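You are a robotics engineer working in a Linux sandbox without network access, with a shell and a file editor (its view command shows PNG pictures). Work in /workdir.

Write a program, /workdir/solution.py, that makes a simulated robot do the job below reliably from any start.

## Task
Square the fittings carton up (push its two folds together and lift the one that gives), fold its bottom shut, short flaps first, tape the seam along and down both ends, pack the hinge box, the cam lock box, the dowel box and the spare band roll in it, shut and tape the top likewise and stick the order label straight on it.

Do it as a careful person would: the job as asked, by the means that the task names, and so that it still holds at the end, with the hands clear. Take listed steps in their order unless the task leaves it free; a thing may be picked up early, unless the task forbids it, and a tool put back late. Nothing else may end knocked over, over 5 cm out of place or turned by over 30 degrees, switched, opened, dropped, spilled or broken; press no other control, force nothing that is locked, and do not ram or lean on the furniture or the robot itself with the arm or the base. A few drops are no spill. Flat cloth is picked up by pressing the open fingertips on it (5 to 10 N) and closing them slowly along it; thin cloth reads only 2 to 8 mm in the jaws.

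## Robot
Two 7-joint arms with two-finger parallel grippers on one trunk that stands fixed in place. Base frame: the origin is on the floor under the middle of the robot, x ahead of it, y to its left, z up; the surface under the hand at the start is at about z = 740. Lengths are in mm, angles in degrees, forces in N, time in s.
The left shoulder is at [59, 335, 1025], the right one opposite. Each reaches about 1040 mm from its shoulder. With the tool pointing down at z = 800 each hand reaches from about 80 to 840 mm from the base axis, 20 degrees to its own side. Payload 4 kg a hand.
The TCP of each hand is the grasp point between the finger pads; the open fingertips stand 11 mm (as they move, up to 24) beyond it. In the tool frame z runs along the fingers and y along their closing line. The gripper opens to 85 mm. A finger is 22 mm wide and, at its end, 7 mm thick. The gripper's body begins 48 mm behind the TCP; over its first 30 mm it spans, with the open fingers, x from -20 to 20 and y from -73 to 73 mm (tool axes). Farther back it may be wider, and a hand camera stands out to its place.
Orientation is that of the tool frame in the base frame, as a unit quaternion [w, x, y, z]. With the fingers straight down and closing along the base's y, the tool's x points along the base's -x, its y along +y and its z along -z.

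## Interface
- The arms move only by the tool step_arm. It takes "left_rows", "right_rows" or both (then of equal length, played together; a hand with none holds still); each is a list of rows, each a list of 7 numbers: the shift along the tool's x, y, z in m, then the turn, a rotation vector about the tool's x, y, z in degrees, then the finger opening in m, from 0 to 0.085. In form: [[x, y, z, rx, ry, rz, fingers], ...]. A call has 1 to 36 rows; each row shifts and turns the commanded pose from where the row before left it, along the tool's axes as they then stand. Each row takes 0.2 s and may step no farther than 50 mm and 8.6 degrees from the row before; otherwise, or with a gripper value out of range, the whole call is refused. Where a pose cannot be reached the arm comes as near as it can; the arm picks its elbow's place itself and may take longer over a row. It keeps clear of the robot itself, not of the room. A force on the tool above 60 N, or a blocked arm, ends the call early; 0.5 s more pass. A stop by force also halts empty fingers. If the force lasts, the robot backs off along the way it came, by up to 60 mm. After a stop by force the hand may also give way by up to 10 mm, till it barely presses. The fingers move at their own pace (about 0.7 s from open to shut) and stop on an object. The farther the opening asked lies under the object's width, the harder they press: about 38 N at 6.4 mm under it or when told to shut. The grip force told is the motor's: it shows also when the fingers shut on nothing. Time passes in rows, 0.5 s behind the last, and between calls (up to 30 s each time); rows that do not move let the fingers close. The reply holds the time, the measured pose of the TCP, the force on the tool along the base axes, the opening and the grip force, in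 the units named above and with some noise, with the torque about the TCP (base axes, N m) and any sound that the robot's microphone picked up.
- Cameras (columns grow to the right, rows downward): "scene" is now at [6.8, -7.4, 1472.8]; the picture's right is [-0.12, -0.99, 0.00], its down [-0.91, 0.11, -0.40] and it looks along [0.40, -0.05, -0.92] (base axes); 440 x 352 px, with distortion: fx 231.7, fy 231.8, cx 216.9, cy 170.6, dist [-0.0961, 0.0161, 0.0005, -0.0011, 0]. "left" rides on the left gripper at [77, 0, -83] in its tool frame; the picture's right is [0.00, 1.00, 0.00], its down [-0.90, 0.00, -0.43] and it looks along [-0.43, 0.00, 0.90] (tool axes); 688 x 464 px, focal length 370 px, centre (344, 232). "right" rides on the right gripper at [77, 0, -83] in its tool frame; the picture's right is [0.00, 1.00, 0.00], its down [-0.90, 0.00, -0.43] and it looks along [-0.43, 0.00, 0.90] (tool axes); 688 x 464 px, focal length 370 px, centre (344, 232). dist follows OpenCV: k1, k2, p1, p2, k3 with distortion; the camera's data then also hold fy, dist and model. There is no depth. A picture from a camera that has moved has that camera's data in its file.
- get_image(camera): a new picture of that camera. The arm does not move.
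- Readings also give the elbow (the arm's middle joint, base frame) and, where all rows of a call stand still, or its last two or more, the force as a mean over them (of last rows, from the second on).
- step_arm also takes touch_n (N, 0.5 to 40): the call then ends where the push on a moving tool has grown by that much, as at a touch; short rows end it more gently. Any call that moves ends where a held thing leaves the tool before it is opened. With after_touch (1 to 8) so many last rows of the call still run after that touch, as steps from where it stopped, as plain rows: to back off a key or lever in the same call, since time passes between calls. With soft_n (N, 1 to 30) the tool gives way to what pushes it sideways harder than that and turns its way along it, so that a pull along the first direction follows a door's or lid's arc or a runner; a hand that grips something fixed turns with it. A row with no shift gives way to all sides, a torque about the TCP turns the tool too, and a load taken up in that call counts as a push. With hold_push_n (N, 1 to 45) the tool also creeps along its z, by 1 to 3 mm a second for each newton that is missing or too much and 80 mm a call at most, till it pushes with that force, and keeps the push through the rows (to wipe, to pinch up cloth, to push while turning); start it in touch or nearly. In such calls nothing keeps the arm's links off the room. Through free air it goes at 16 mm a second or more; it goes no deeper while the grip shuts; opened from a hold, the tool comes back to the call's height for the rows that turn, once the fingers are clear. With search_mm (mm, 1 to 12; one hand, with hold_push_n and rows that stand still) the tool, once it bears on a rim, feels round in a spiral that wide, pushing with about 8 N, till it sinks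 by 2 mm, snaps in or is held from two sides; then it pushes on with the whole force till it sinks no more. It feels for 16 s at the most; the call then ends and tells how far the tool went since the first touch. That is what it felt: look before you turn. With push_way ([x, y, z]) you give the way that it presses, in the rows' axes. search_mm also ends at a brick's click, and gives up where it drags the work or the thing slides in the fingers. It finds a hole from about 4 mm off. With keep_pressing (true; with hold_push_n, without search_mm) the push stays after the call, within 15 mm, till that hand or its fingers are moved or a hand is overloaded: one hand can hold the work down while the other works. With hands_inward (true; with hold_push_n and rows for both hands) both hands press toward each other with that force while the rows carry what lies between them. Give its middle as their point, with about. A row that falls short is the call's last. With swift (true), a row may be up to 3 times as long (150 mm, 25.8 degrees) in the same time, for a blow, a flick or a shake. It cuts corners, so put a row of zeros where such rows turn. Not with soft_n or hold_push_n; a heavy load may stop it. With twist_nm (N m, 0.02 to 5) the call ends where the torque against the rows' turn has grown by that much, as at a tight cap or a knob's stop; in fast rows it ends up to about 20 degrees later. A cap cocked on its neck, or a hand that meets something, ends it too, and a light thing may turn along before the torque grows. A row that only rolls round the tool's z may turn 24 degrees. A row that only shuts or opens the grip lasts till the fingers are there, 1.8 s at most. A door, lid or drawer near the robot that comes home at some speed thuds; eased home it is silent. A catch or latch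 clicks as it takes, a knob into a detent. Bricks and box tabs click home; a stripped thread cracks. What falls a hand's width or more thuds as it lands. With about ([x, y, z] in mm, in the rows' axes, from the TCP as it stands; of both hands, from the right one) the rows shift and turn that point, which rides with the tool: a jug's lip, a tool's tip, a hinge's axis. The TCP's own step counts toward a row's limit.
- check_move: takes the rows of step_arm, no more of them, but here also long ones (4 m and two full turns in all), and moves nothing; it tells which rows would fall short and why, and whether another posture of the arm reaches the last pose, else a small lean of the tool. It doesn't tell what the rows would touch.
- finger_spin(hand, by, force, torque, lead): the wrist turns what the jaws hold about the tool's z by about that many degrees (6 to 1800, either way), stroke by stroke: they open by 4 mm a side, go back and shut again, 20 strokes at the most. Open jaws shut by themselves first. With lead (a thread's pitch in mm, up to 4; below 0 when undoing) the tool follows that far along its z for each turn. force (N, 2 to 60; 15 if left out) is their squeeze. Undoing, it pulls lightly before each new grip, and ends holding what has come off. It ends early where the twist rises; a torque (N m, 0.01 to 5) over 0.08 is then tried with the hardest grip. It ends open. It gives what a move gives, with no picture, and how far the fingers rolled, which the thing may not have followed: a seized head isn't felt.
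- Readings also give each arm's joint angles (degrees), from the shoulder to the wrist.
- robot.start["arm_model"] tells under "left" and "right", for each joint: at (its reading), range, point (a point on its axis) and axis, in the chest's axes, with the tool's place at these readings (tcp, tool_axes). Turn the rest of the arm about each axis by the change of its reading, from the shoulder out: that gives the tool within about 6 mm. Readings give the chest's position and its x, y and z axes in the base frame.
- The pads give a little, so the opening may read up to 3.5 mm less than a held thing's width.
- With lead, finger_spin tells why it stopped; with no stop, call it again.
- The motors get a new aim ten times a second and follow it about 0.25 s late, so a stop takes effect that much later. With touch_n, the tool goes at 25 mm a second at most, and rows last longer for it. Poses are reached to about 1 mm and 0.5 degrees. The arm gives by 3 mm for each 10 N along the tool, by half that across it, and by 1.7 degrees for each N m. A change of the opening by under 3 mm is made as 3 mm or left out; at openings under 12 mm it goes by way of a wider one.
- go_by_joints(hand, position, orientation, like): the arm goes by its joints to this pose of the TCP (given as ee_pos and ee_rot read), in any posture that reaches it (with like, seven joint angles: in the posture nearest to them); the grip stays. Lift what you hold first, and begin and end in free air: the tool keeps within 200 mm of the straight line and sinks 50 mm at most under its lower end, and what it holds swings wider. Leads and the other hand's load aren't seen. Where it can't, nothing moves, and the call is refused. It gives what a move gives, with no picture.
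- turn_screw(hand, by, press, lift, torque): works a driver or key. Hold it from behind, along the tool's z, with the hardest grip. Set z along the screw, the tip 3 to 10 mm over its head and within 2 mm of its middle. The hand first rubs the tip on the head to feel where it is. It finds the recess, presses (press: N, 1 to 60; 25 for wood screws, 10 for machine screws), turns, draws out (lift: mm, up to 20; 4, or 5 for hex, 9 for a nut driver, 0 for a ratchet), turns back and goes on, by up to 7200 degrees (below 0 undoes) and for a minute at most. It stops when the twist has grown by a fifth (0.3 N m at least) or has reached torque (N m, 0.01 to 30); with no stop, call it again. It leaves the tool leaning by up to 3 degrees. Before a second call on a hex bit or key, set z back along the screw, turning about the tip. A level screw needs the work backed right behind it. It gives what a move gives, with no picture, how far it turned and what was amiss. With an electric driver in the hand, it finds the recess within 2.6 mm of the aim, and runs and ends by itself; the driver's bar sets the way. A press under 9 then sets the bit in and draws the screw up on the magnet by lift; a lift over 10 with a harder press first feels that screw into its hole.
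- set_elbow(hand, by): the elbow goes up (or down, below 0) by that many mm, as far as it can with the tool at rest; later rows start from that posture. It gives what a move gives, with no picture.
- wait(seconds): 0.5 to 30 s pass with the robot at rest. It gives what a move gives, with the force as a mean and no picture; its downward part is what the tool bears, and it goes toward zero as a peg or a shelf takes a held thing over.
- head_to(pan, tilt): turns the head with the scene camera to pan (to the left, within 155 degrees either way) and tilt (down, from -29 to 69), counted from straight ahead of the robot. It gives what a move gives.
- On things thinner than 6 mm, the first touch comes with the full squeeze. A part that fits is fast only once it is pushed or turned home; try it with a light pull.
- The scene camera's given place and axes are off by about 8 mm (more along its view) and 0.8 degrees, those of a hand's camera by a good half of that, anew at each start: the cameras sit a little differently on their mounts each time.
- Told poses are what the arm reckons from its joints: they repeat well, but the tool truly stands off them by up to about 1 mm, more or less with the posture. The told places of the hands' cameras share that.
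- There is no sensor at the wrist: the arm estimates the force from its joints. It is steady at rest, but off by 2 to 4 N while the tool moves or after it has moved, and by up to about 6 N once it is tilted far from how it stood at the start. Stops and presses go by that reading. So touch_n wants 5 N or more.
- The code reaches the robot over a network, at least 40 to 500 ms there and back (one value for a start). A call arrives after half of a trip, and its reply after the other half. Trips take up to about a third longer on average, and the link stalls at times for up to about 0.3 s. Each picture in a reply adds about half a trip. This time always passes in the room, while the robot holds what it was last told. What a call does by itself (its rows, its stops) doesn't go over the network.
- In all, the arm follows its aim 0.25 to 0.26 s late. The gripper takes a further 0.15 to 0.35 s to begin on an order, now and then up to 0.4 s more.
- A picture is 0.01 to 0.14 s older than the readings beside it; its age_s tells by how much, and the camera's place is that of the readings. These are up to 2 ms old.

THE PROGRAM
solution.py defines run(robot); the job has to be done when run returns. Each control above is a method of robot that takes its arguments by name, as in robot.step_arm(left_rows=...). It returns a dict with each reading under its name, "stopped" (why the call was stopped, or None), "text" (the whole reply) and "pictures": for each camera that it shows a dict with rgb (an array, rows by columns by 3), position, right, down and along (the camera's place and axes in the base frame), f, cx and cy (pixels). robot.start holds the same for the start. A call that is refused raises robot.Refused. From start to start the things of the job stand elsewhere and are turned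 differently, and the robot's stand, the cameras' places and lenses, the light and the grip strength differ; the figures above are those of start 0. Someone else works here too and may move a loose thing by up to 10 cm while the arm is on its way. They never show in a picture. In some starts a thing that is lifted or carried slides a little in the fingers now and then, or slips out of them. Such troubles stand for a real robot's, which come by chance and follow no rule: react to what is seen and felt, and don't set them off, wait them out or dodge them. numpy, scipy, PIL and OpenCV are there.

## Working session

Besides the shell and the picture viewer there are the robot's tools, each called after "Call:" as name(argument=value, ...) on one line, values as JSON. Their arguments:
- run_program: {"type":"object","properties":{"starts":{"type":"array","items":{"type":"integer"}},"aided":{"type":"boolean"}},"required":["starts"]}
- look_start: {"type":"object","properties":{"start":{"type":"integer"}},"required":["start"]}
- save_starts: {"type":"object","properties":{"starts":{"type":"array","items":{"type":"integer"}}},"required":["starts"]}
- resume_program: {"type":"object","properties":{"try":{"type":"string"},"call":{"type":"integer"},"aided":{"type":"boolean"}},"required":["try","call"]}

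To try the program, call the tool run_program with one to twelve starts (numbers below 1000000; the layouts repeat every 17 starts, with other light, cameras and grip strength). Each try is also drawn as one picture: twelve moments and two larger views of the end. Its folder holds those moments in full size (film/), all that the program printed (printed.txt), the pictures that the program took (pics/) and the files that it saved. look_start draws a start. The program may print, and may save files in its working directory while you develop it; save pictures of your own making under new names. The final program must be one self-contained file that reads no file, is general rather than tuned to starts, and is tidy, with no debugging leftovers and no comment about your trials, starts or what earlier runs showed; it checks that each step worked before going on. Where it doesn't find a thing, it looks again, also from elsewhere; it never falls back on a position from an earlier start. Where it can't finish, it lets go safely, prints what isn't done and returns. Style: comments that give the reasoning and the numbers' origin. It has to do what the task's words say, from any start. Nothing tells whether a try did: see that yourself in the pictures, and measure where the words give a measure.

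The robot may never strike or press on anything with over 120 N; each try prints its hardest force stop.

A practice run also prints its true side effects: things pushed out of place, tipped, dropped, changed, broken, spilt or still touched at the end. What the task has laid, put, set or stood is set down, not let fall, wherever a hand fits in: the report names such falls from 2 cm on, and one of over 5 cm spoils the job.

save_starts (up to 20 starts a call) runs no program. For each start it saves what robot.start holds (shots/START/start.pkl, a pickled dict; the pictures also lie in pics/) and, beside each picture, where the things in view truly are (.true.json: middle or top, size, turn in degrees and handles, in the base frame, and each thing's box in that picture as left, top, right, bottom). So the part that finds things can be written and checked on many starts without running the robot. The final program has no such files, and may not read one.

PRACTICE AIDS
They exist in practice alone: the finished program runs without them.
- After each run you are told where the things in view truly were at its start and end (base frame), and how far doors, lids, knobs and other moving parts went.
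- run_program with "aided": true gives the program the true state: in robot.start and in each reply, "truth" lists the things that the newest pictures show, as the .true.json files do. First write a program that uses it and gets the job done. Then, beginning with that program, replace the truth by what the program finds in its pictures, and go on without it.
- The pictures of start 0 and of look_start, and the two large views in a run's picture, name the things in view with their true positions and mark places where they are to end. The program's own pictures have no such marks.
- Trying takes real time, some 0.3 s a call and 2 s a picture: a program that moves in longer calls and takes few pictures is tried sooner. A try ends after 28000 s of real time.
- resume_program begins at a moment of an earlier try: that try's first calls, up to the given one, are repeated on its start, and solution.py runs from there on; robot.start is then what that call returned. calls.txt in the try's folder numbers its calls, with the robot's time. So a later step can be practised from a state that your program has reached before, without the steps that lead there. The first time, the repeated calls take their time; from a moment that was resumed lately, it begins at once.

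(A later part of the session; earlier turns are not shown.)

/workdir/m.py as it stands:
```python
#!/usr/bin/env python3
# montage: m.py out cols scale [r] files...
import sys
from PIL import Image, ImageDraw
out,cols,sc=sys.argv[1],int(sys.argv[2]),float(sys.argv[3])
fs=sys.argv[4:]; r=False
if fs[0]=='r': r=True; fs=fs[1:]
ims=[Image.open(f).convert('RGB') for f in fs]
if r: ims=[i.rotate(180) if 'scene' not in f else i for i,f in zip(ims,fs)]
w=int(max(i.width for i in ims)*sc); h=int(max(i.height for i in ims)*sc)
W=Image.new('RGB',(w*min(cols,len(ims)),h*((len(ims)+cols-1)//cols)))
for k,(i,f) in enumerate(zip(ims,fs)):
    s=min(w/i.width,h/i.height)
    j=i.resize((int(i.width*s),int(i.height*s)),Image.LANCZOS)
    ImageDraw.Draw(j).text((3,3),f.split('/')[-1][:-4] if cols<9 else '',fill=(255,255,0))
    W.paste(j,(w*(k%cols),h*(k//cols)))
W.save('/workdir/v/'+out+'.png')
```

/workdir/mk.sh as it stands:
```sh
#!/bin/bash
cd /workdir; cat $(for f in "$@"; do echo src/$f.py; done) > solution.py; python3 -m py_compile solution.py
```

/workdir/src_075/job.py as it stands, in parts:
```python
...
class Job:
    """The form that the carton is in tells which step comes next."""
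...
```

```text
truly, at the start (base frame, mm): fittings carton middle [502.0, 29.0, 742.0], turned -82.0 degrees; hinge box middle [740.0, 222.0, 757.0], turned 64.0 degrees; fittings carton inside top [460.0, 23.0, 818.0], turned -82.0 degrees; cam lock box middle [708.0, 51.0, 755.0], turned 13.0 degrees; dowel box middle [589.0, 316.0, 756.0], turned -89.0 degrees; spare band roll middle [452.0, 199.0, 751.0], turned 42.0 degrees; order label middle [568.0, -467.0, 815.0], turned -111.0 degrees; fittings carton back wall middle [522.0, -120.0, 751.0], turned to 178.0 degrees (shut 90.0, open 0.0); fittings carton back bottom flap middle [437.0, -132.0, 751.0], turned to 0.0 degrees (shut 90.0, open 0.0); red tape gun middle [590.0, -280.0, 769.0], turned 2.0 degrees; fittings carton back top flap middle [608.0, -108.0, 751.0], turned to 0.0 degrees (shut 90.0, open 0.0); fittings carton left wall middle [497.0, 63.0, 748.0], turned to 2.0 degrees (shut 90.0, open 0.0); fittings carton left top flap middle [579.0, 74.0, 748.0], turned to 0.0 degrees (shut 90.0, open 0.0); fittings carton front bottom flap middle [417.0, 17.0, 742.0], turned to 0.0 degrees (shut 90.0, open 0.0); fittings carton left bottom flap middle [416.0, 52.0, 748.0], turned to 0.0 degrees (shut 90.0, open 0.0); fittings carton front top flap middle [588.0, 40.0, 742.0], turned to 0.0 degrees (shut 90.0, open 0.0)
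truly, at the end (base frame, mm): fittings carton middle [622.0, 255.0, 790.0], turned -15.0 degrees; order label middle [614.0, 223.0, 840.0], turned -106.0 degrees; fittings carton left top flap middle [530.0, 199.0, 834.0], turned to 90.0 degrees (shut 90.0, open 0.0); fittings carton front top flap middle [612.0, 218.0, 838.0], turned to 90.3 degrees (shut 90.0, open 0.0); fittings carton left wall middle [494.0, 209.0, 790.0], turned to 90.2 degrees (shut 90.0, open 0.0); fittings carton back top flap middle [591.0, 143.0, 838.0], turned to 90.2 degrees (shut 90.0, open 0.0); order label dispenser middle [615.0, -486.0, 777.0], turned -111.0 degrees; fittings carton right top flap middle [673.0, 162.0, 834.0], turned to 90.0 degrees (shut 90.0, open 0.0); red tape gun middle [591.0, -279.0, 769.0], turned 2.0 degrees; fittings carton back wall middle [582.0, 106.0, 790.0], turned to 89.8 degrees (shut 90.0, open 0.0); fittings carton right wall middle [710.0, 152.0, 790.0], turned to 90.2 degrees (shut 90.0, open 0.0)
truly, parts that move: fittings carton back wall turns from 90 (shut) to 0 (open) degrees: 178 at the start, 45 to 178 on the way, 89.8 at the end; fittings carton back bottom flap turns from 90 (shut) to 0 (open) degrees: 0 at the start, 0 to 90.3 on the way, 90 at the end; fittings carton back top flap turns from 90 (shut) to 0 (open) degrees: 0 at the start, -0.6 to 90.6 on the way, 90.2 at the end; fittings carton left wall turns from 90 (shut) to 0 (open) degrees: 2 at the start, 2 to 135 on the way, 90.2 at the end; fittings carton left top flap turns from 90 (shut) to 0 (open) degrees: 0 at the start, 0 to 126.5 on the way, 90 at the end; fittings carton front bottom flap turns from 90 (shut) to 0 (open) degrees: 0 at the start, 0 to 90.6 on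 the way, 90 at the end; fittings carton left bottom flap turns from 90 (shut) to 0 (open) degrees: 0 at the start, 0 to 127.7 on the way, 89.7 at the end; fittings carton front top flap turns from 90 (shut) to 0 (open) degrees: 0 at the start, -0.4 to 90.3 on the way, 90.3 at the end
Trying to square the carton up: the spare band roll slipped out of the fingers.
Trying to stick the label on: the order label is not as expected.
The carton is packed, taped and labelled.

start 264: the program ran to its end; ended at 1573 s after 573 calls; force stops 1, the hardest at 83 N; side effects: none; picture: runs/075_start264/film.png
truly, at the start (base frame, mm): fittings carton middle [685.0, 230.0, 742.0], turned -94.0 degrees; hinge box middle [732.0, 509.0, 757.0], turned 8.0 degrees; fittings carton inside top [643.0, 233.0, 818.0], turned -94.0 degrees; cam lock box middle [624.0, 459.0, 755.0], turned -88.0 degrees; dowel box middle [540.0, 439.0, 756.0], turned -41.0 degrees; spare band roll middle [541.0, 608.0, 751.0], turned -155.0 degrees; order label middle [733.0, -338.0, 815.0], turned -76.0 degrees; fittings carton right bottom flap middle [591.0, 51.0, 744.0], turned to -0.0 degrees (shut 90.0, open 0.0); fittings carton back bottom flap middle [589.0, 86.0, 751.0], turned to 0.0 degrees (shut 90.0, open 0.0)
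truly, at the end (base frame, mm): fittings carton middle [640.0, 236.0, 790.0], turned -15.0 degrees; hinge box middle [579.0, 221.0, 765.0], turned -14.0 degrees; fittings carton inside top [620.0, 162.0, 748.0], turned -15.0 degrees; cam lock box middle [668.0, 184.0, 762.0], turned 166.0 degrees; dowel box middle [563.0, 149.0, 763.0], turned 165.0 degrees; spare band roll middle [659.0, 122.0, 758.0], turned 100.0 degrees; order label middle [733.0, -338.0, 815.0], turned -76.0 degrees; fittings carton front top flap middle [640.0, 237.0, 876.0], turned to -2.3 degrees (shut 90.0, open 0.0); fittings carton left top flap middle [513.0, 191.0, 872.0], turned to -1.3 degrees (shut 90.0, open 0.0); fittings carton left wall middle [514.0, 191.0, 790.0], turned to 88.3 degrees (shut 90.0, open 0.0); fittings carton back top flap middle [609.0, 109.0, 869.0], turned to 36.4 degrees (shut 90.0, open 0.0); red tape gun middle [666.0, -151.0, 769.0], turned -9.0 degrees; fittings carton left bottom flap middle [551.0, 182.0, 745.0], turned to 89.7 degrees (shut 90.0, open 0.0); order label dispenser middle [782.0, -326.0, 777.0], turned -76.0 degrees; fittings carton front bottom flap middle [630.0, 199.0, 742.0], turned to 90.0 degrees (shut 90.0, open 0.0); fittings carton back wall middle [603.0, 87.0, 790.0], turned to 91.7 degrees (shut 90.0, open 0.0)
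truly, parts that move: fittings carton right bottom flap turns from 90 (shut) to 0 (open) degrees: -0 at the start, -0 to 129.2 on the way, 89.7 at the end; fittings carton back bottom flap turns from 90 (shut) to 0 (open) degrees: 0 at the start, 0 to 90.3 on the way, 90 at the end; fittings carton left bottom flap turns from 90 (shut) to 0 (open) degrees: 0 at the start, 0 to 125.2 on the way, 89.7 at the end; fittings carton front bottom flap turns from 90 (shut) to 0 (open) degrees: 0 at the start, 0 to 90.5 on the way, 90 at the end; fittings carton left wall turns from 90 (shut) to 0 (open) degrees: 2 at the start, 2 to 135 on the way, 88.3 at the end; fittings carton left top flap turns from 90 (shut) to 0 (open) degrees: 0 at the start, -2.2 to 1.8 on the way, -1.3 at the end; fittings carton back wall turns from 90 (shut) to 0 (open) degrees: 178 at the start, 45 to 178 on the way, 91.7 at the end; fittings carton back top flap turns from 90 (shut) to 0 (open) degrees: 0 at the start, -0.9 to 64.5 on the way, 36.4 at the end
Trying to stand it upright: stopped in row 22 (right hand): the force on the tool passed its limit at 83 N (the readings are from after the stop); the commanded pose is now the measured one.
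Trying to fold the long top flaps: the right hand did not get where it was sent.
Trying to fold the long top flaps: the right hand did not get where it was sent.
Trying to fold the long top flaps: the right hand did not get where it was sent.
Trying to fold the long top flaps: the right hand did not get where it was sent.
Trying to fold the long top flaps: the right hand did not get where it was sent.
Trying to fold the long top flaps: the right hand did not get where it was sent.
Trying to fold the long top flaps: the right hand did not get where it was sent.
Trying to fold the long top flaps: the right hand did not get where it was sent.
Trying to fold the long top flaps: the right hand did not get where it was sent.
Not done: fold the long top flaps; tape the top; stick the label on.

start 265: the program ran to its end; ended at 1262 s after 528 calls; force stops 0; side effects: none; picture: runs/075_start265/film.png
truly, at the start (base frame, mm): fittings carton middle [565.0, 115.0, 742.0], turned -90.0 degrees; hinge box middle [520.0, 476.0, 757.0], turned -166.0 degrees; fittings carton inside top [523.0, 115.0, 818.0], turned -90.0 degrees; cam lock box middle [757.0, 216.0, 755.0], turned 80.0 degrees; dowel box middle [703.0, 437.0, 756.0], turned 179.0 degrees; spare band roll middle [425.0, 279.0, 751.0], turned -145.0 degrees; order label middle [602.0, -400.0, 815.0], turned -90.0 degrees; fittings carton back bottom flap middle [479.0, -35.0, 751.0], turned to 0.0 degrees (shut 90.0, open 0.0); fittings carton back wall middle [565.0, -35.0, 751.0], turned to 178.0 degrees (shut 90.0, open 0.0); fittings carton front bottom flap middle [479.0, 115.0, 742.0], turned to 0.0 degrees (shut 90.0, open 0.0); fittings carton left bottom flap middle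 [483.0, 150.0, 748.0], turned to 0.0 degrees (shut 90.0, open 0.0); fittings carton back top flap middle [651.0, -35.0, 751.0], turned to 0.0 degrees (shut 90.0, open 0.0); fittings carton left wall middle [565.0, 150.0, 748.0], turned to 2.0 degrees (shut 90.0, open 0.0); red tape gun middle [589.0, -245.0, 769.0], turned 0.0 degrees; fittings carton front top flap middle [651.0, 115.0, 742.0], turned to 0.0 degrees (shut 90.0, open 0.0); fittings carton left top flap middle [647.0, 150.0, 748.0], turned to 0.0 degrees (shut 90.0, open 0.0)
truly, at the end (base frame, mm): fittings carton middle [596.0, 275.0, 790.0], turned -10.0 degrees; order label middle [592.0, 237.0, 840.0], turned -99.0 degrees; fittings carton front top flap middle [589.0, 237.0, 838.0], turned to 90.3 degrees (shut 90.0, open 0.0); fittings carton left top flap middle [511.0, 213.0, 834.0], turned to 90.0 degrees (shut 90.0, open 0.0); fittings carton back top flap middle [577.0, 161.0, 838.0], turned to 90.2 degrees (shut 90.0, open 0.0); fittings carton left wall middle [473.0, 219.0, 790.0], turned to 89.3 degrees (shut 90.0, open 0.0); order label dispenser middle [652.0, -400.0, 777.0], turned -90.0 degrees; red tape gun middle [591.0, -244.0, 769.0], turned 0.0 degrees; fittings carton back wall middle [570.0, 123.0, 790.0], turned to 90.7 degrees (shut 90.0, open 0.0)
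truly, parts that move: fittings carton back bottom flap turns from 90 (shut) to 0 (open) degrees: 0 at the start, 0 to 90.3 on the way, 90 at the end; fittings carton back wall turns from 90 (shut) to 0 (open) degrees: 178 at the start, 45 to 178 on the way, 90.7 at the end; fittings carton front bottom flap turns from 90 (shut) to 0 (open) degrees: 0 at the start, 0 to 90.6 on the way, 90 at the end; fittings carton left bottom flap turns from 90 (shut) to 0 (open) degrees: 0 at the start, 0 to 120.9 on the way, 89.7 at the end; fittings carton back top flap turns from 90 (shut) to 0 (open) degrees: 0 at the start, -0.8 to 90.6 on the way, 90.2 at the end; fittings carton left wall turns from 90 (shut) to 0 (open) degrees: 2 at the start, 2 to 135 on the way, 89.3 at the end; fittings carton front top flap turns from 90 (shut) to 0 (open) degrees: 0 at the start, -0.8 to 90.3 on the way, 90.3 at the end; fittings carton left top flap turns from 90 (shut) to 0 (open) degrees: 0 at the start, 0 to 127.1 on the way, 90 at the end
The carton is packed, taped and labelled.

start 266: the program ran to its end; ended at 1306 s after 484 calls; force stops 0; side effects: none; picture: runs/075_start266/film.png
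truly, at the start (base frame, mm): fittings carton middle [631.0, 148.0, 742.0], turned -89.0 degrees; hinge box middle [779.0, 408.0, 757.0], turned 142.0 degrees; fittings carton inside top [589.0, 148.0, 818.0], turned -89.0 degrees; cam lock box middle [645.0, 463.0, 755.0], turned -108.0 degrees; dowel box middle [577.0, 328.0, 756.0], turned 143.0 degrees; spare band roll middle [497.0, 513.0, 751.0], turned 25.0 degrees; order label middle [698.0, -332.0, 815.0], turned -94.0 degrees; fittings carton back bottom flap middle [547.0, -3.0, 751.0], turned to 0.0 degrees (shut 90.0, open 0.0); fittings carton right bottom flap middle [551.0, -38.0, 744.0], turned to -0.0 degrees (shut 90.0, open 0.0); fittings carton front bottom flap middle [544.0, 147.0, 742.0], turned to 0.0 degrees (shut 90.0, open 0.0); fittings carton back wall middle [633.0, -2.0, 751.0], turned to 178.0 degrees (shut 90.0, open 0.0); fittings carton left bottom flap middle [548.0, 182.0, 748.0], turned to 0.0 degrees (shut 90.0, open 0.0); red tape gun middle [647.0, -178.0, 769.0], turned -4.0 degrees; fittings carton left wall middle [630.0, 183.0, 748.0], turned to 2.0 degrees (shut 90.0, open 0.0); fittings carton back top flap middle [720.0, 0.0, 751.0], turned to 0.0 degrees (shut 90.0, open 0.0)
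truly, at the end (base frame, mm): fittings carton middle [638.0, 234.0, 790.0], turned -15.0 degrees; order label middle [631.0, 201.0, 840.0], turned -105.0 degrees; fittings carton left top flap middle [547.0, 178.0, 834.0], turned to 90.0 degrees (shut 90.0, open 0.0); fittings carton front top flap middle [628.0, 197.0, 838.0], turned to 90.3 degrees (shut 90.0, open 0.0); fittings carton left wall middle [510.0, 188.0, 790.0], turned to 89.7 degrees (shut 90.0, open 0.0); fittings carton back top flap middle [609.0, 122.0, 838.0], turned to 90.2 degrees (shut 90.0, open 0.0); red tape gun middle [648.0, -180.0, 769.0], turned -5.0 degrees; order label dispenser middle [748.0, -335.0, 777.0], turned -94.0 degrees; fittings carton back wall middle [599.0, 85.0, 790.0], turned to 90.3 degrees (shut 90.0, open 0.0)
truly, parts that move: fittings carton back bottom flap turns from 90 (shut) to 0 (open) degrees: 0 at the start, 0 to 90.3 on the way, 90 at the end; fittings carton right bottom flap turns from 90 (shut) to 0 (open) degrees: -0 at the start, -0 to 123.2 on the way, 89.7 at the end; fittings carton front bottom flap turns from 90 (shut) to 0 (open) degrees: 0 at the start, 0 to 90.6 on the way, 90 at the end; fittings carton back wall turns from 90 (shut) to 0 (open) degrees: 178 at the start, 45 to 178 on the way, 90.3 at the end; fittings carton left bottom flap turns from 90 (shut) to 0 (open) degrees: 0 at the start, 0 to 130.2 on the way, 89.7 at the end; fittings carton left wall turns from 90 (shut) to 0 (open) degrees: 2 at the start, 2 to 135 on the way, 89.7 at the end; fittings carton back top flap turns from 90 (shut) to 0 (open) degrees: 0 at the start, -0.9 to 90.6 on the way, 90.2 at the end; fittings carton left top flap turns from 90 (shut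) to 0 (open) degrees: 0 at the start, 0 to 125.3 on the way, 90 at the end
The carton is packed, taped and labelled.

start 267: the program ran to its end; ended at 1414 s after 528 calls; force stops 0; side effects: none; picture: runs/075_start267/film.png
truly, at the start (base frame, mm): fittings carton middle [515.0, 65.0, 742.0], turned -90.0 degrees; hinge box middle [687.0, 256.0, 757.0], turned 19.0 degrees; fittings carton inside top [473.0, 65.0, 818.0], turned -90.0 degrees; cam lock box middle [399.0, 284.0, 755.0], turned -126.0 degrees; dowel box middle [501.0, 453.0, 756.0], turned -93.0 degrees; spare band roll middle [591.0, 345.0, 751.0], turned -175.0 degrees; order label middle [552.0, -450.0, 815.0], turned -90.0 degrees; fittings carton back bottom flap middle [429.0, -85.0, 751.0], turned to 0.0 degrees (shut 90.0, open 0.0); fittings carton back wall middle [515.0, -85.0, 751.0], turned to 178.0 degrees (shut 90.0, open 0.0); fittings carton back top flap middle [601.0, -85.0, 751.0], turned to 0.0 degrees (shut 90.0, open 0.0); fittings carton front bottom flap middle [429.0, 65.0, 742.0], turned to 0.0 degrees (shut 90.0, open 0.0); fittings carton left bottom flap middle [433.0, 100.0, 748.0], turned to 0.0 degrees (shut 90.0, open 0.0); fittings carton left wall middle [515.0, 100.0, 748.0], turned to 2.0 degrees (shut 90.0, open 0.0); fittings carton front top flap middle [601.0, 65.0, 742.0], turned to 0.0 degrees (shut 90.0, open 0.0); fittings carton left top flap middle [597.0, 100.0, 748.0], turned to 0.0 degrees (shut 90.0, open 0.0); red tape gun middle [538.0, -295.0, 769.0], turned 0.0 degrees
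truly, at the end (base frame, mm): fittings carton middle [549.0, 235.0, 790.0], turned -15.0 degrees; order label middle [542.0, 203.0, 840.0], turned -106.0 degrees; fittings carton front top flap middle [539.0, 198.0, 838.0], turned to 90.3 degrees (shut 90.0, open 0.0); fittings carton left top flap middle [458.0, 180.0, 834.0], turned to 90.0 degrees (shut 90.0, open 0.0); fittings carton back top flap middle [519.0, 123.0, 838.0], turned to 90.2 degrees (shut 90.0, open 0.0); order label dispenser middle [602.0, -450.0, 777.0], turned -90.0 degrees; red tape gun middle [541.0, -294.0, 769.0], turned 0.0 degrees; fittings carton left wall middle [421.0, 190.0, 790.0], turned to 89.9 degrees (shut 90.0, open 0.0); fittings carton back wall middle [509.0, 86.0, 790.0], turned to 90.1 degrees (shut 90.0, open 0.0)
truly, parts that move: fittings carton back bottom flap turns from 90 (shut) to 0 (open) degrees: 0 at the start, 0 to 90.3 on the way, 90 at the end; fittings carton back wall turns from 90 (shut) to 0 (open) degrees: 178 at the start, 45 to 178 on the way, 90.1 at the end; fittings carton back top flap turns from 90 (shut) to 0 (open) degrees: 0 at the start, -1 to 90.7 on the way, 90.2 at the end; fittings carton front bottom flap turns from 90 (shut) to 0 (open) degrees: 0 at the start, 0 to 90.6 on the way, 90 at the end; fittings carton left bottom flap turns from 90 (shut) to 0 (open) degrees: 0 at the start, 0 to 135.3 on the way, 89.7 at the end; fittings carton left wall turns from 90 (shut) to 0 (open) degrees: 2 at the start, 2 to 135 on the way, 89.9 at the end; fittings carton front top flap turns from 90 (shut) to 0 (open) degrees: 0 at the start, -1 to 90.3 on the way, 90.3 at the end; fittings carton left top flap turns from 90 (shut) to 0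 (open) degrees: 0 at the start, 0 to 127.4 on the way, 90 at the end
The carton is packed, taped and labelled.

start 268: the program ran to its end; ended at 1249 s after 500 calls; force stops 0; side effects: none; picture: runs/075_start268/film.png
truly, at the start (base frame, mm): fittings carton middle [662.0, 140.0, 742.0], turned -75.0 degrees; hinge box middle [662.0, 331.0, 757.0], turned 22.0 degrees; fittings carton inside top [621.0, 129.0, 818.0], turned -75.0 degrees; cam lock box middle [483.0, 297.0, 755.0], turned 66.0 degrees; dowel box middle [502.0, 419.0, 756.0], turned -105.0 degrees; spare band roll middle [772.0, 480.0, 751.0], turned -138.0 degrees; order label middle [675.0, -428.0, 815.0], turned -95.0 degrees; fittings carton left bottom flap middle [573.0, 153.0, 748.0], turned to 0.0 degrees (shut 90.0, open 0.0); fittings carton left wall middle [653.0, 174.0, 748.0], turned to 2.0 degrees (shut 90.0, open 0.0); fittings carton back bottom flap middle [617.0, -27.0, 751.0], turned to 0.0 degrees (shut 90.0, open 0.0); fittings carton front bottom flap middle [578.0, 118.0, 742.0], turned to 0.0 degrees (shut 90.0, open 0.0); fittings carton right bottom flap middle [629.0, -60.0, 744.0], turned to -0.0 degrees (shut 90.0, open 0.0); fittings carton left top flap middle [732.0, 195.0, 748.0], turned to 0.0 degrees (shut 90.0, open 0.0); fittings carton front top flap middle [745.0, 162.0, 742.0], turned to 0.0 degrees (shut 90.0, open 0.0); red tape gun middle [608.0, -249.0, 769.0], turned -7.0 degrees; fittings carton back wall middle [700.0, -5.0, 751.0], turned to 178.0 degrees (shut 90.0, open 0.0)
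truly, at the end (base frame, mm): fittings carton middle [644.0, 212.0, 790.0], turned -20.0 degrees; order label middle [635.0, 178.0, 840.0], turned -110.0 degrees; fittings carton left top flap middle [551.0, 165.0, 834.0], turned to 90.0 degrees (shut 90.0, open 0.0); fittings carton front top flap middle [631.0, 176.0, 838.0], turned to 90.3 degrees (shut 90.0, open 0.0); fittings carton left wall middle [514.0, 177.0, 790.0], turned to 88.5 degrees (shut 90.0, open 0.0); red tape gun middle [612.0, -247.0, 769.0], turned -7.0 degrees; fittings carton back top flap middle [608.0, 102.0, 838.0], turned to 90.2 degrees (shut 90.0, open 0.0); order label dispenser middle [725.0, -432.0, 777.0], turned -95.0 degrees; fittings carton back wall middle [595.0, 66.0, 790.0], turned to 91.5 degrees (shut 90.0, open 0.0); fittings carton right wall middle [725.0, 101.0, 790.0], turned to 88.5 degrees (shut 90.0, open 0.0)
truly, parts that move: fittings carton left bottom flap turns from 90 (shut) to 0 (open) degrees: 0 at the start, 0 to 127.1 on the way, 89.7 at the end; fittings carton left wall turns from 90 (shut) to 0 (open) degrees: 2 at the start, 2 to 135 on the way, 88.5 at the end; fittings carton back bottom flap turns from 90 (shut) to 0 (open) degrees: 0 at the start, 0 to 90.3 on the way, 90 at the end; fittings carton front bottom flap turns from 90 (shut) to 0 (open) degrees: 0 at the start, 0 to 90.5 on the way, 90 at the end; fittings carton right bottom flap turns from 90 (shut) to 0 (open) degrees: -0 at the start, -0 to 124.4 on the way, 89.7 at the end; fittings carton left top flap turns from 90 (shut) to 0 (open) degrees: 0 at the start, 0 to 127.2 on the way, 90 at the end; fittings carton front top flap turns from 90 (shut) to 0 (open) degrees: 0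 at the start, -1 to 90.3 on the way, 90.3 at the end; fittings carton back wall turns from 90 (shut) to 0 (open) degrees: 178 at the start, 45 to 178 on the way, 91.5 at the end
Trying to square the carton up: the hinge box slipped out of the fingers.
The carton is packed, taped and labelled.

start 269: the program ran to its end; ended at 1483 s after 622 calls; force stops 0; side effects: none; picture: runs/075_start269/film.png
truly, at the start (base frame, mm): fittings carton middle [570.0, 76.0, 742.0], turned -84.0 degrees; hinge box middle [712.0, 394.0, 757.0], turned -81.0 degrees; fittings carton inside top [528.0, 71.0, 818.0], turned -84.0 degrees; cam lock box middle [598.0, 311.0, 755.0], turned 38.0 degrees; dowel box middle [488.0, 248.0, 756.0], turned -120.0 degrees; spare band roll middle [506.0, 470.0, 751.0], turned -22.0 degrees; order label middle [654.0, -426.0, 815.0], turned -108.0 degrees; fittings carton back bottom flap middle [499.0, -82.0, 751.0], turned to 0.0 degrees (shut 90.0, open 0.0); fittings carton back wall middle [585.0, -73.0, 751.0], turned to 178.0 degrees (shut 90.0, open 0.0); fittings carton back top flap middle [671.0, -65.0, 751.0], turned to 0.0 degrees (shut 90.0, open 0.0); red tape gun middle [573.0, -271.0, 769.0], turned -5.0 degrees; fittings carton front bottom flap middle [484.0, 67.0, 742.0], turned to 0.0 degrees (shut 90.0, open 0.0); fittings carton left bottom flap middle [484.0, 102.0, 748.0], turned to 0.0 degrees (shut 90.0, open 0.0); fittings carton left wall middle [566.0, 111.0, 748.0], turned to 2.0 degrees (shut 90.0, open 0.0); fittings carton front top flap middle [656.0, 84.0, 742.0], turned to 0.0 degrees (shut 90.0, open 0.0); fittings carton left top flap middle [648.0, 119.0, 748.0],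 turned to 0.0 degrees (shut 90.0, open 0.0)
truly, at the end (base frame, mm): fittings carton middle [633.0, 232.0, 790.0], turned -15.0 degrees; order label middle [626.0, 199.0, 840.0], turned -107.0 degrees; fittings carton left top flap middle [542.0, 177.0, 834.0], turned to 90.0 degrees (shut 90.0, open 0.0); fittings carton front top flap middle [623.0, 195.0, 838.0], turned to 90.3 degrees (shut 90.0, open 0.0); red tape gun middle [575.0, -272.0, 769.0], turned -5.0 degrees; fittings carton left wall middle [505.0, 186.0, 790.0], turned to 90.0 degrees (shut 90.0, open 0.0); fittings carton back top flap middle [604.0, 121.0, 838.0], turned to 90.2 degrees (shut 90.0, open 0.0); order label dispenser middle [702.0, -442.0, 777.0], turned -108.0 degrees; fittings carton back wall middle [594.0, 84.0, 790.0], turned to 90.0 degrees (shut 90.0, open 0.0)
truly, parts that move: fittings carton back bottom flap turns from 90 (shut) to 0 (open) degrees: 0 at the start, 0 to 90.3 on the way, 90 at the end; fittings carton back wall turns from 90 (shut) to 0 (open) degrees: 178 at the start, 45 to 178 on the way, 90 at the end; fittings carton back top flap turns from 90 (shut) to 0 (open) degrees: 0 at the start, -0.8 to 90.7 on the way, 90.2 at the end; fittings carton front bottom flap turns from 90 (shut) to 0 (open) degrees: 0 at the start, 0 to 90.5 on the way, 90 at the end; fittings carton left bottom flap turns from 90 (shut) to 0 (open) degrees: 0 at the start, 0 to 127.6 on the way, 89.7 at the end; fittings carton left wall turns from 90 (shut) to 0 (open) degrees: 2 at the start, 2 to 135 on the way, 90 at the end; fittings carton front top flap turns from 90 (shut) to 0 (open) degrees: 0 at the start, -0.6 to 90.3 on the way, 90.3 at the end; fittings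 carton left top flap turns from 90 (shut) to 0 (open) degrees: 0 at the start, 0 to 126.9 on the way, 90 at the end
Trying to tape the bottom: the tape gun slipped out of the fingers.
Trying to tape the top: the tape gun slipped out of the fingers.
The carton is packed, taped and labelled.

start 270: the program ran to its end; ended at 1315 s after 553 calls; force stops 0; side effects: none; picture: runs/075_start270/film.png
truly, at the start (base frame, mm): fittings carton middle [528.0, 55.0, 742.0], turned -87.0 degrees; hinge box middle [788.0, 189.0, 757.0], turned 3.0 degrees; fittings carton inside top [485.0, 53.0, 818.0], turned -87.0 degrees; cam lock box middle [637.0, 233.0, 755.0], turned -61.0 degrees; dowel box middle [769.0, 91.0, 756.0], turned -174.0 degrees; spare band roll middle [527.0, 336.0, 751.0], turned 178.0 degrees; order label middle [555.0, -514.0, 815.0], turned -71.0 degrees; fittings carton back wall middle [535.0, -95.0, 751.0], turned to 178.0 degrees (shut 90.0, open 0.0); fittings carton back bottom flap middle [449.0, -99.0, 751.0], turned to 0.0 degrees (shut 90.0, open 0.0); fittings carton back top flap middle [621.0, -90.0, 751.0], turned to 0.0 degrees (shut 90.0, open 0.0); red tape gun middle [652.0, -331.0, 769.0], turned 1.0 degrees; fittings carton left wall middle [526.0, 90.0, 748.0], turned to 2.0 degrees (shut 90.0, open 0.0); fittings carton front bottom flap middle [441.0, 51.0, 742.0], turned to 0.0 degrees (shut 90.0, open 0.0); fittings carton left bottom flap middle [443.0, 86.0, 748.0], turned to 0.0 degrees (shut 90.0, open 0.0); fittings carton front top flap middle [614.0, 60.0, 742.0], turned to 0.0 degrees (shut 90.0, open 0.0); fittings carton left top flap middle [608.0, 94.0, 748.0], turned to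 0.0 degrees (shut 90.0, open 0.0)
truly, at the end (base frame, mm): fittings carton middle [645.0, 211.0, 790.0], turned -20.0 degrees; order label middle [634.0, 180.0, 840.0], turned -111.0 degrees; fittings carton left top flap middle [548.0, 163.0, 834.0], turned to 90.0 degrees (shut 90.0, open 0.0); fittings carton front top flap middle [632.0, 175.0, 838.0], turned to 90.3 degrees (shut 90.0, open 0.0); fittings carton left wall middle [512.0, 177.0, 790.0], turned to 91.5 degrees (shut 90.0, open 0.0); order label dispenser middle [603.0, -498.0, 777.0], turned -71.0 degrees; fittings carton back top flap middle [602.0, 103.0, 838.0], turned to 90.2 degrees (shut 90.0, open 0.0); red tape gun middle [652.0, -333.0, 769.0], turned 1.0 degrees; fittings carton back wall middle [589.0, 68.0, 790.0], turned to 88.5 degrees (shut 90.0, open 0.0); fittings carton right wall middle [722.0, 101.0, 790.0], turned to 91.5 degrees (shut 90.0, open 0.0)
truly, parts that move: fittings carton back wall turns from 90 (shut) to 0 (open) degrees: 178 at the start, 45 to 178 on the way, 88.5 at the end; fittings carton back bottom flap turns from 90 (shut) to 0 (open) degrees: 0 at the start, 0 to 90.3 on the way, 90 at the end; fittings carton back top flap turns from 90 (shut) to 0 (open) degrees: 0 at the start, -0.1 to 90.5 on the way, 90.2 at the end; fittings carton left wall turns from 90 (shut) to 0 (open) degrees: 2 at the start, 2 to 135 on the way, 91.5 at the end; fittings carton front bottom flap turns from 90 (shut) to 0 (open) degrees: 0 at the start, 0 to 90.4 on the way, 90 at the end; fittings carton left bottom flap turns from 90 (shut) to 0 (open) degrees: 0 at the start, 0 to 127 on the way, 89.7 at the end; fittings carton front top flap turns from 90 (shut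) to 0 (open) degrees: 0 at the start, -0.5 to 90.3 on the way, 90.3 at the end; fittings carton left top flap turns from 90 (shut) to 0 (open) degrees: 0 at the start, 0 to 126 on the way, 90 at the end
The carton is packed, taped and labelled.

start 271: the program ran to its end; ended at 1250 s after 536 calls; force stops 0; side effects: none; picture: runs/075_start271/film.png
truly, at the start (base frame, mm): hinge box middle [650.0, 325.0, 757.0], turned 80.0 degrees; fittings carton inside top [427.0, 95.0, 818.0], turned -96.0 degrees; cam lock box middle [494.0, 353.0, 755.0], turned -93.0 degrees; dowel box middle [401.0, 311.0, 756.0], turned -26.0 degrees; spare band roll middle [453.0, 476.0, 751.0], turned 177.0 degrees; order label middle [472.0, -420.0, 815.0], turned -97.0 degrees; fittings carton back bottom flap middle [367.0, -50.0, 751.0], turned to 0.0 degrees (shut 90.0, open 0.0); fittings carton back wall middle [453.0, -59.0, 751.0], turned to 178.0 degrees (shut 90.0, open 0.0); fittings carton front bottom flap middle [383.0, 99.0, 742.0], turned to 0.0 degrees (shut 90.0, open 0.0); fittings carton left bottom flap middle [390.0, 134.0, 748.0], turned to 0.0 degrees (shut 90.0, open 0.0); fittings carton left wall middle [472.0, 125.0, 748.0], turned to 2.0 degrees (shut 90.0, open 0.0); fittings carton back top flap middle [539.0, -68.0, 751.0], turned to 0.0 degrees (shut 90.0, open 0.0); fittings carton front top flap middle [554.0, 82.0, 742.0], turned to 0.0 degrees (shut 90.0, open 0.0); fittings carton left top flap middle [554.0, 117.0, 748.0], turned to 0.0 degrees (shut 90.0, open 0.0); red tape gun middle [539.0, -265.0, 769.0], turned -6.0 degrees; strap box middle [940.0, 480.0, 780.0], turned -86.0 degrees
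truly, at the end (base frame, mm): fittings carton middle [579.0, 212.0, 790.0], turned -20.0 degrees; order label middle [570.0, 182.0, 840.0], turned -111.0 degrees; order label dispenser middle [522.0, -427.0, 777.0], turned -97.0 degrees; fittings carton front top flap middle [566.0, 177.0, 838.0], turned to 90.3 degrees (shut 90.0, open 0.0); fittings carton left top flap middle [484.0, 165.0, 834.0], turned to 90.0 degrees (shut 90.0, open 0.0); red tape gun middle [540.0, -263.0, 769.0], turned -6.0 degrees; fittings carton left wall middle [448.0, 178.0, 790.0], turned to 89.9 degrees (shut 90.0, open 0.0); fittings carton back top flap middle [540.0, 104.0, 838.0], turned to 90.2 degrees (shut 90.0, open 0.0); fittings carton back wall middle [527.0, 68.0, 790.0], turned to 90.1 degrees (shut 90.0, open 0.0); fittings carton right wall middle [658.0, 102.0, 790.0], turned to 89.9 degrees (shut 90.0, open 0.0)
truly, parts that move: fittings carton back bottom flap turns from 90 (shut) to 0 (open) degrees: 0 at the start, 0 to 90.3 on the way, 90 at the end; fittings carton back wall turns from 90 (shut) to 0 (open) degrees: 178 at the start, 45 to 178 on the way, 90.1 at the end; fittings carton front bottom flap turns from 90 (shut) to 0 (open) degrees: 0 at the start, 0 to 90.6 on the way, 90 at the end; fittings carton left bottom flap turns from 90 (shut) to 0 (open) degrees: 0 at the start, 0 to 133 on the way, 89.7 at the end; fittings carton left wall turns from 90 (shut) to 0 (open) degrees: 2 at the start, 2 to 135 on the way, 89.9 at the end; fittings carton back top flap turns from 90 (shut) to 0 (open) degrees: 0 at the start, -0.5 to 90.6 on the way, 90.2 at the end; fittings carton front top flap turns from 90 (shut) to 0 (open) degrees: 0 at the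 start, -0.8 to 90.3 on the way, 90.3 at the end; fittings carton left top flap turns from 90 (shut) to 0 (open) degrees: 0 at the start, 0 to 127.3 on the way, 90 at the end
Trying to pack it and fold the short top flaps: the cam lock box slipped out of the fingers.
The carton is packed, taped and labelled.
```

```bash
cd /workdir; ls runs/075_start264 runs/075_start264/film | tr '\n' ' '; grep -n -i "force\|stop" runs/075_start264/calls.txt | cut -c1-200 | head -8; head -3 runs/075_start264/calls.txt | cut -c1-200
```

```text
runs/075_start264: calls.txt film film.png pics printed.txt solution.py  runs/075_start264/film: 00_0s.png 01_92s.png 02_319s.png 03_537s.png 04_666s.png 05_918s.png 06_998s.png 07_1160s.png 08_1269s.png 09_1379s.png 10_1515s.png 11_1573s.png 1 1.5 s head_to
2 3.0 s step_arm
3 7.0 s go_by_joints
```

View /workdir/runs/075_start264/film.png

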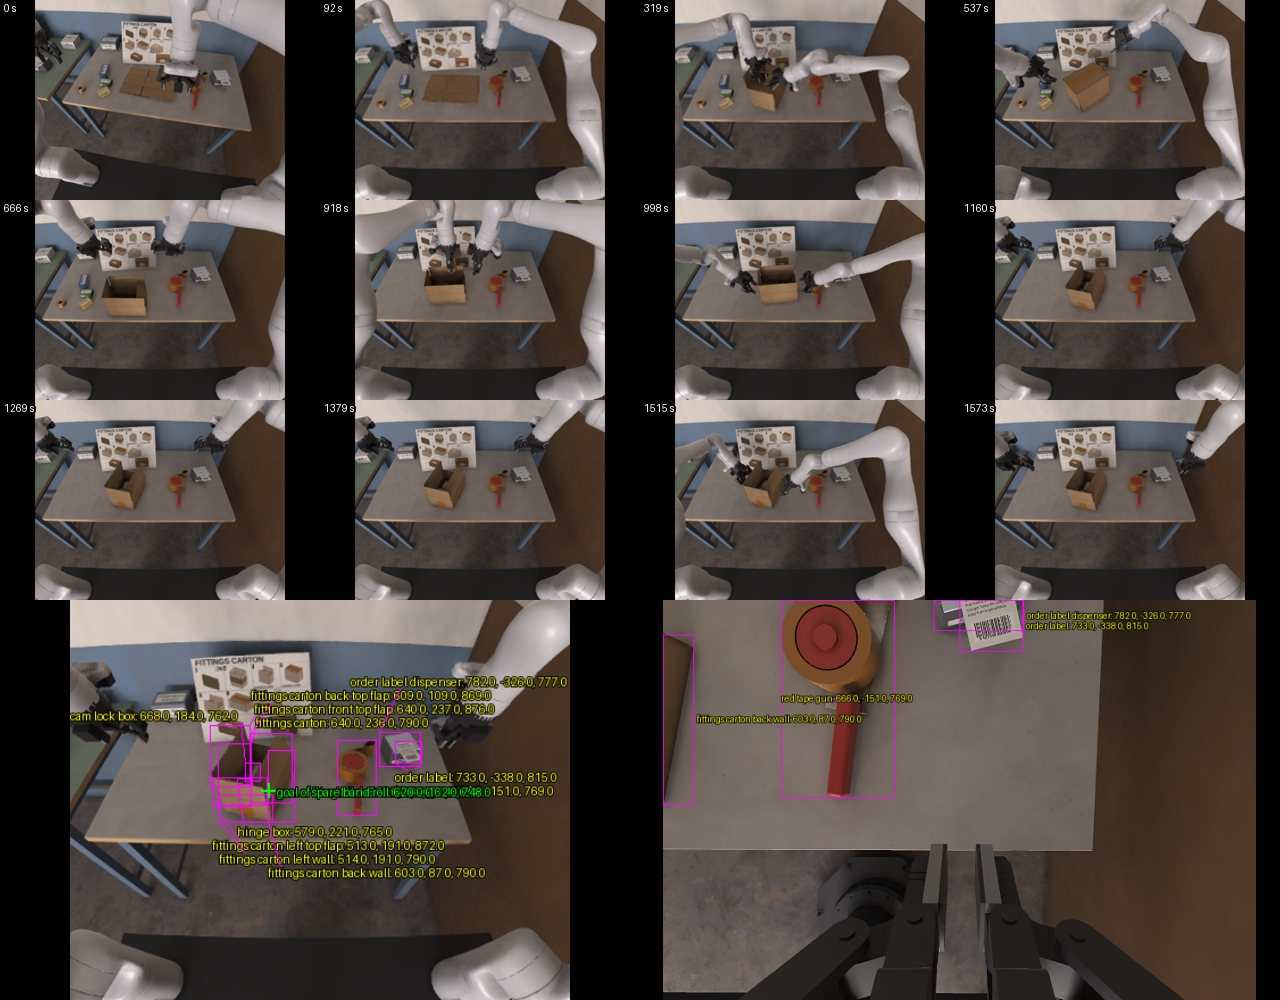

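```bash
cd /workdir && awk '$2>560 && $2<665' runs/075_start264/calls.txt | awk '{printf "%s:%s:%s ", $1,int($2),substr($4,1,4)}'; echo; ls runs/075_start264/pics/*.png | sed 's/.*\///' | awk -F_ '$1>=195 && $1<=275' | tr '\n' ' '; sed -n '/^def wall_pose/,/^def flap_pose/p' src/skills.py
```

```text
203:560:step 204:564:step 205:567:go_b 206:567:get_ 207:568:get_ 208:569:get_ 209:577:step 210:579:step 211:579:get_ 212:582:step 213:584:step 214:591:step 215:594:step 216:596:step 217:599:step 218:600:get_ 219:600:get_ 220:601:get_ 221:609:step 222:611:step 223:611:get_ 224:614:step 225:616:step 226:621:step 227:626:step 228:629:step 229:633:step 230:638:step 231:641:go_b 232:645:step 233:648:step 234:649:get_ 235:650:get_ 236:650:get_ 237:664:step 238:664:get_ 
197_right.png 204_right.png 207_left.png 208_scene.png 209_left.png 211_left.png 212_right.png 213_scene.png 216_scene.png 225_left.png 226_right.png 227_scene.png 230_scene.png 238_left.png 239_right.png 240_scene.png 243_scene.png 250_left.png 251_right.png 252_scene.png 255_scene.png 267_left.png 268_right.png 269_scene.png 271_left.png 272_right.png 273_scene.png 275_left.png def wall_pose(hand, place, half, tilt, inner):
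    """Fingertips on the wall that lies half from the middle, along u for the right hand and against it for the left.

    The hand leans out to clear wall and flaps, more so with its camera on the inner side, and is swung about u by tilt."""
    out, (lean, side) = -SIDE[hand] * place.u, (48, -1) if inner else (33, 1)
    down = turned(place.u, tilt) @ -Z
    R = frame(cos(lean) * down - sin(lean) * out, side * out)
    return by_tip(place.middle + half * out + 10 * side * R[:, 0], R, SPREAD)


class Carry:
    """A way for the carton between both hands, by its ends or its long walls.

    A flip lifts it and turns its near side up; otherwise it slides on the table."""

    def __init__(self, body, start, end, by_ends, flip, inner=()):
        self.arm, self.half = body.arm, HALF_LENGTH if by_ends else HALF_WIDTH
        change = wrap(end.yaw - start.yaw, 180)
        self.start = start = start.but(yaw=start.yaw + (0 if by_ends else 90)).facing(-90)     # u to the right hand
        self.end = end = end.but(yaw=start.yaw + change)
        turn = 90 if flip else 0
        way = [(start.toward(end, f), turn * f) for f in np.linspace(0, 1, 5)]
        if flip:    # the farthest corner is 146 from the middle
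            way = [(start, 0)] + [(p.but(z=TABLE + 165), t) for p, t in way] + [(end.but(z=end.middle[2] - 1), turn)]
        higher = 18 if end.middle[2] < ON_SIDE else 0       # on its bottom it is so low that the hands would meet things
        self.way = [(Place(*p.middle + turned(p.u, turn - t) @ Z * higher, p.yaw), t) for p, t in way]
        # On its side the carton stays square only between fingertips that lie one over the other.
        tilts = range(30, 76, 5) if flip else (-35, 35, 45) if start.middle[2] == ON_SIDE else range(-30, 31, 10)
        self.inner, self.tilt, self.margin = dict(inner), {}, 60
        for h, arm in body.arm.items():
            # The wrist's roll ends where the camera points at the shoulder.
            self.inner.setdefault(h, any(unit((arm.shoulder - p.middle)[:2]) @ p.u[:2] * -SIDE[h] > cos(30) for p, _ in way))
            rooms = {tilt: arm.room(*[wall_pose(h, p, self.half, tilt - t, self.inner[h]) for p, t in self.way[:2] + self.way[-2:]])
                     for tilt in tilts}
            self.tilt[h] = max(rooms, key=lambda tilt: min(rooms[tilt], 60) - abs(tilt - turn * .6) / 3)
            self.margin = min(self.margin, rooms[self.tilt[h]])

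    def poses(self, gap, part=slice(None)):
        return {h: [wall_pose(h, p, self.half + gap, self.tilt[h] - t, self.inner[h]) for p, t in self.way[part]] for h in HANDS}

    def off(self, place, height, wish):
        """Poses well out from the walls and their flaps, tilted as near to each hand's wish as the arm reaches."""
        poses = {}
        for h, arm in self.arm.items():
            options = [wall_pose(h, place.but(z=height), self.half + 48, wish[h] + change, self.inner[h])
                       for change in sorted(range(-60, 61, 10), key=abs)]
            poses[h] = arm.within_reach(max(options, key=lambda pose: min(arm.room(pose), 10)))
        return poses

    def above(self, place):
        return self.off(place, max(place.middle[2] + 175, TABLE + 245), dict.fromkeys(HANDS, 15))

    def beside(self, index):
        place, turn = self.way[index]
        return self.off(place, place.middle[2] + 70, {h: self.tilt[h] - turn for h in HANDS})


def carry(body, eyes, end, by_ends=True, flip=False):
    """Squeezes the carton between both hands and brings it to end."""
    def hover(place):
        plan = Carry(body, place, end, by_ends, flip)
        inner.update(plan.inner)        # the wrists are then set for that
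        return {h: [pose, plan.beside(0)[h]] + plan.poses(0)[h] for h, pose in plan.above(plan.start).items()}

    def squeeze(place):
        """Each hand aims 7 mm into the wall, which takes some 10 N."""
        return (body.lag(RIGHT) - body.lag(LEFT)) @ place.u

    inner, noted = {}, eyes.place[CARTON]
    plan = Carry(body, approach(body, eyes, CARTON, hover, *HANDS, SCENE), end, by_ends, flip, inner)
    expect(eyes.place[CARTON].u @ noted.u > 0, 'the carton lies the other way round')
    first, last = slice(1), slice(-1, None)
    body.feel(**{h: [pose] + plan.poses(22, first)[h] for h, pose in plan.beside(0).items()})
    # From this near only the head sees it whole.
    expect(not (eyes.look(CARTON, SCENE) and not eyes.place[CARTON].near(plan.start.but(yaw=eyes.place[CARTON].yaw), 22, 1)),
           'the carton has been moved')
    # The push spreads the fingers. They open as it comes, or the robot takes it for a grip and stops when that fades.
    body.move(mm=5, rest=0, **{h: (*poses[0][:2], SPREAD - 4) for h, poses in plan.poses(-5, first).items()})
    body.move(mm=5, rest=3, **plan.poses(-7, first))
    expect(7 < squeeze(plan.start) < 22, 'the carton is not between the hands')
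    body.move(mm=15, deg=5, rest=2, **plan.poses(-7, slice(1, None)))
    held = squeeze(plan.end)
    body.move(mm=8, **plan.poses(22, last))
    body.move(**{h: [plan.beside(-1)[h], pose] for h, pose in plan.above(plan.end).items()})
    expect(held > 5, 'the carton slipped out of the hands')


def swing(body, eyes, goal):
    """Slides and yaws the standing carton: by its ends while they point more to the sides, else by its long walls."""
    while not eyes.place[CARTON].near(goal, 25, 7):
        start = eyes.place[CARTON].facing(0)
        end = goal.but(z=start.middle[2]).facing(start.yaw)
        for change in (-133, -47, 47, 133):
            if min(start.yaw, end.yaw) + 8 < change < max(start.yaw, end.yaw) - 8:
                end = start.toward(end, (change - start.yaw) / (end.yaw - start.yaw))
        carry(body, eyes, end, abs(wrap((start.yaw + end.yaw) / 2, 180)) > 47)
        eyes.note(CARTON, end)


# ---------------------------------------------------------------- folding the flaps

CREASE_TIME = 10        # a crease held this long springs back by 40 %; longer gains nothing


def flap_pose(hinge, inward, angle, R, radius, gap=0):
```

```bash
cd /workdir && cat > src/stop7.py <<'E'
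def _pack(self):
    self.labelled = True
Job.pack = _pack
E
./mk.sh core eyes skills job dbg stop7; cd runs/075_start264/pics; ../../../m.py a 3 0.75 227_scene.png 230_scene.png 240_scene.png 226_right.png 238_left.png 239_right.png; ls -la /workdir/v/a.png v 2>/dev/null | head -3
```

```text
-rw-r--r-- 1 agent agent 1501154 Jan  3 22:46 /workdir/v/a.png
```

Call:
run_program(starts=[264], aided=true)

```text
start 264: the program ran to its end; ended at 650 s after 239 calls; force stops 0; side effects: none; picture: runs/076_start264/film.png
truly, at the start (base frame, mm): fittings carton middle [685.0, 230.0, 742.0], turned -94.0 degrees; hinge box middle [732.0, 509.0, 757.0], turned 8.0 degrees; fittings carton inside top [643.0, 233.0, 818.0], turned -94.0 degrees; cam lock box middle [624.0, 459.0, 755.0], turned -88.0 degrees; dowel box middle [540.0, 439.0, 756.0], turned -41.0 degrees; spare band roll middle [541.0, 608.0, 751.0], turned -155.0 degrees; order label middle [733.0, -338.0, 815.0], turned -76.0 degrees; fittings carton right bottom flap middle [591.0, 51.0, 744.0], turned to -0.0 degrees (shut 90.0, open 0.0); fittings carton back bottom flap middle [589.0, 86.0, 751.0], turned to 0.0 degrees (shut 90.0, open 0.0)
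truly, at the end (base frame, mm): fittings carton middle [697.0, 180.0, 790.0], turned -90.0 degrees; hinge box middle [732.0, 509.0, 757.0], turned 8.0 degrees; cam lock box middle [624.0, 459.0, 755.0], turned -88.0 degrees; dowel box middle [540.0, 439.0, 756.0], turned -41.0 degrees; spare band roll middle [541.0, 608.0, 751.0], turned -155.0 degrees; order label middle [733.0, -338.0, 815.0], turned -76.0 degrees; fittings carton left top flap middle [620.0, 292.0, 872.0], turned to 0.0 degrees (shut 90.0, open 0.0); fittings carton back top flap middle [544.0, 181.0, 876.0], turned to 0.8 degrees (shut 90.0, open 0.0); fittings carton left wall middle [620.0, 292.0, 790.0], turned to 89.9 degrees (shut 90.0, open 0.0); fittings carton front top flap middle [697.0, 180.0, 876.0], turned to 0.0 degrees (shut 90.0, open 0.0); fittings carton back wall middle [543.0, 181.0, 790.0], turned to 90.1 degrees (shut 90.0, open 0.0); fittings carton left bottom flap middle [620.0, 254.0, 746.0], turned to 89.9 degrees (shut 90.0, open 0.0); red tape gun middle [662.0, -151.0, 769.0], turned -9.0 degrees; order label dispenser middle [782.0, -326.0, 777.0], turned -76.0 degrees; fittings carton back bottom flap middle [581.0, 180.0, 742.0], turned to 90.2 degrees (shut 90.0, open 0.0); fittings carton right top flap middle [620.0, 69.0, 872.0], turned to -0.0 degrees (shut 90.0, open 0.0)
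truly, parts that move: fittings carton right bottom flap turns from 90 (shut) to 0 (open) degrees: -0 at the start, -0 to 127.4 on the way, 89.9 at the end; fittings carton back bottom flap turns from 90 (shut) to 0 (open) degrees: 0 at the start, 0 to 90.3 on the way, 90.2 at the end; fittings carton left bottom flap turns from 90 (shut) to 0 (open) degrees: 0 at the start, 0 to 124.6 on the way, 89.9 at the end; fittings carton front bottom flap turns from 90 (shut) to 0 (open) degrees: 0 at the start, 0 to 90.6 on the way, 90.2 at the end; fittings carton left wall turns from 90 (shut) to 0 (open) degrees: 2 at the start, 2 to 135 on the way, 89.9 at the end; fittings carton left top flap turns from 90 (shut) to 0 (open) degrees: 0 at the start, 0 to 0 on the way, 0 at the end; fittings carton back wall turns from 90 (shut) to 0 (open) degrees: 178 at the start, 45 to 178 on the way, 90.1 at the end; fittings carton back top flap turns from 90 (shut) to 0 (open) degrees: 0 at the start, -1 to 0.8 on the way, 0.8 at the end
The carton is packed, taped and labelled.
```

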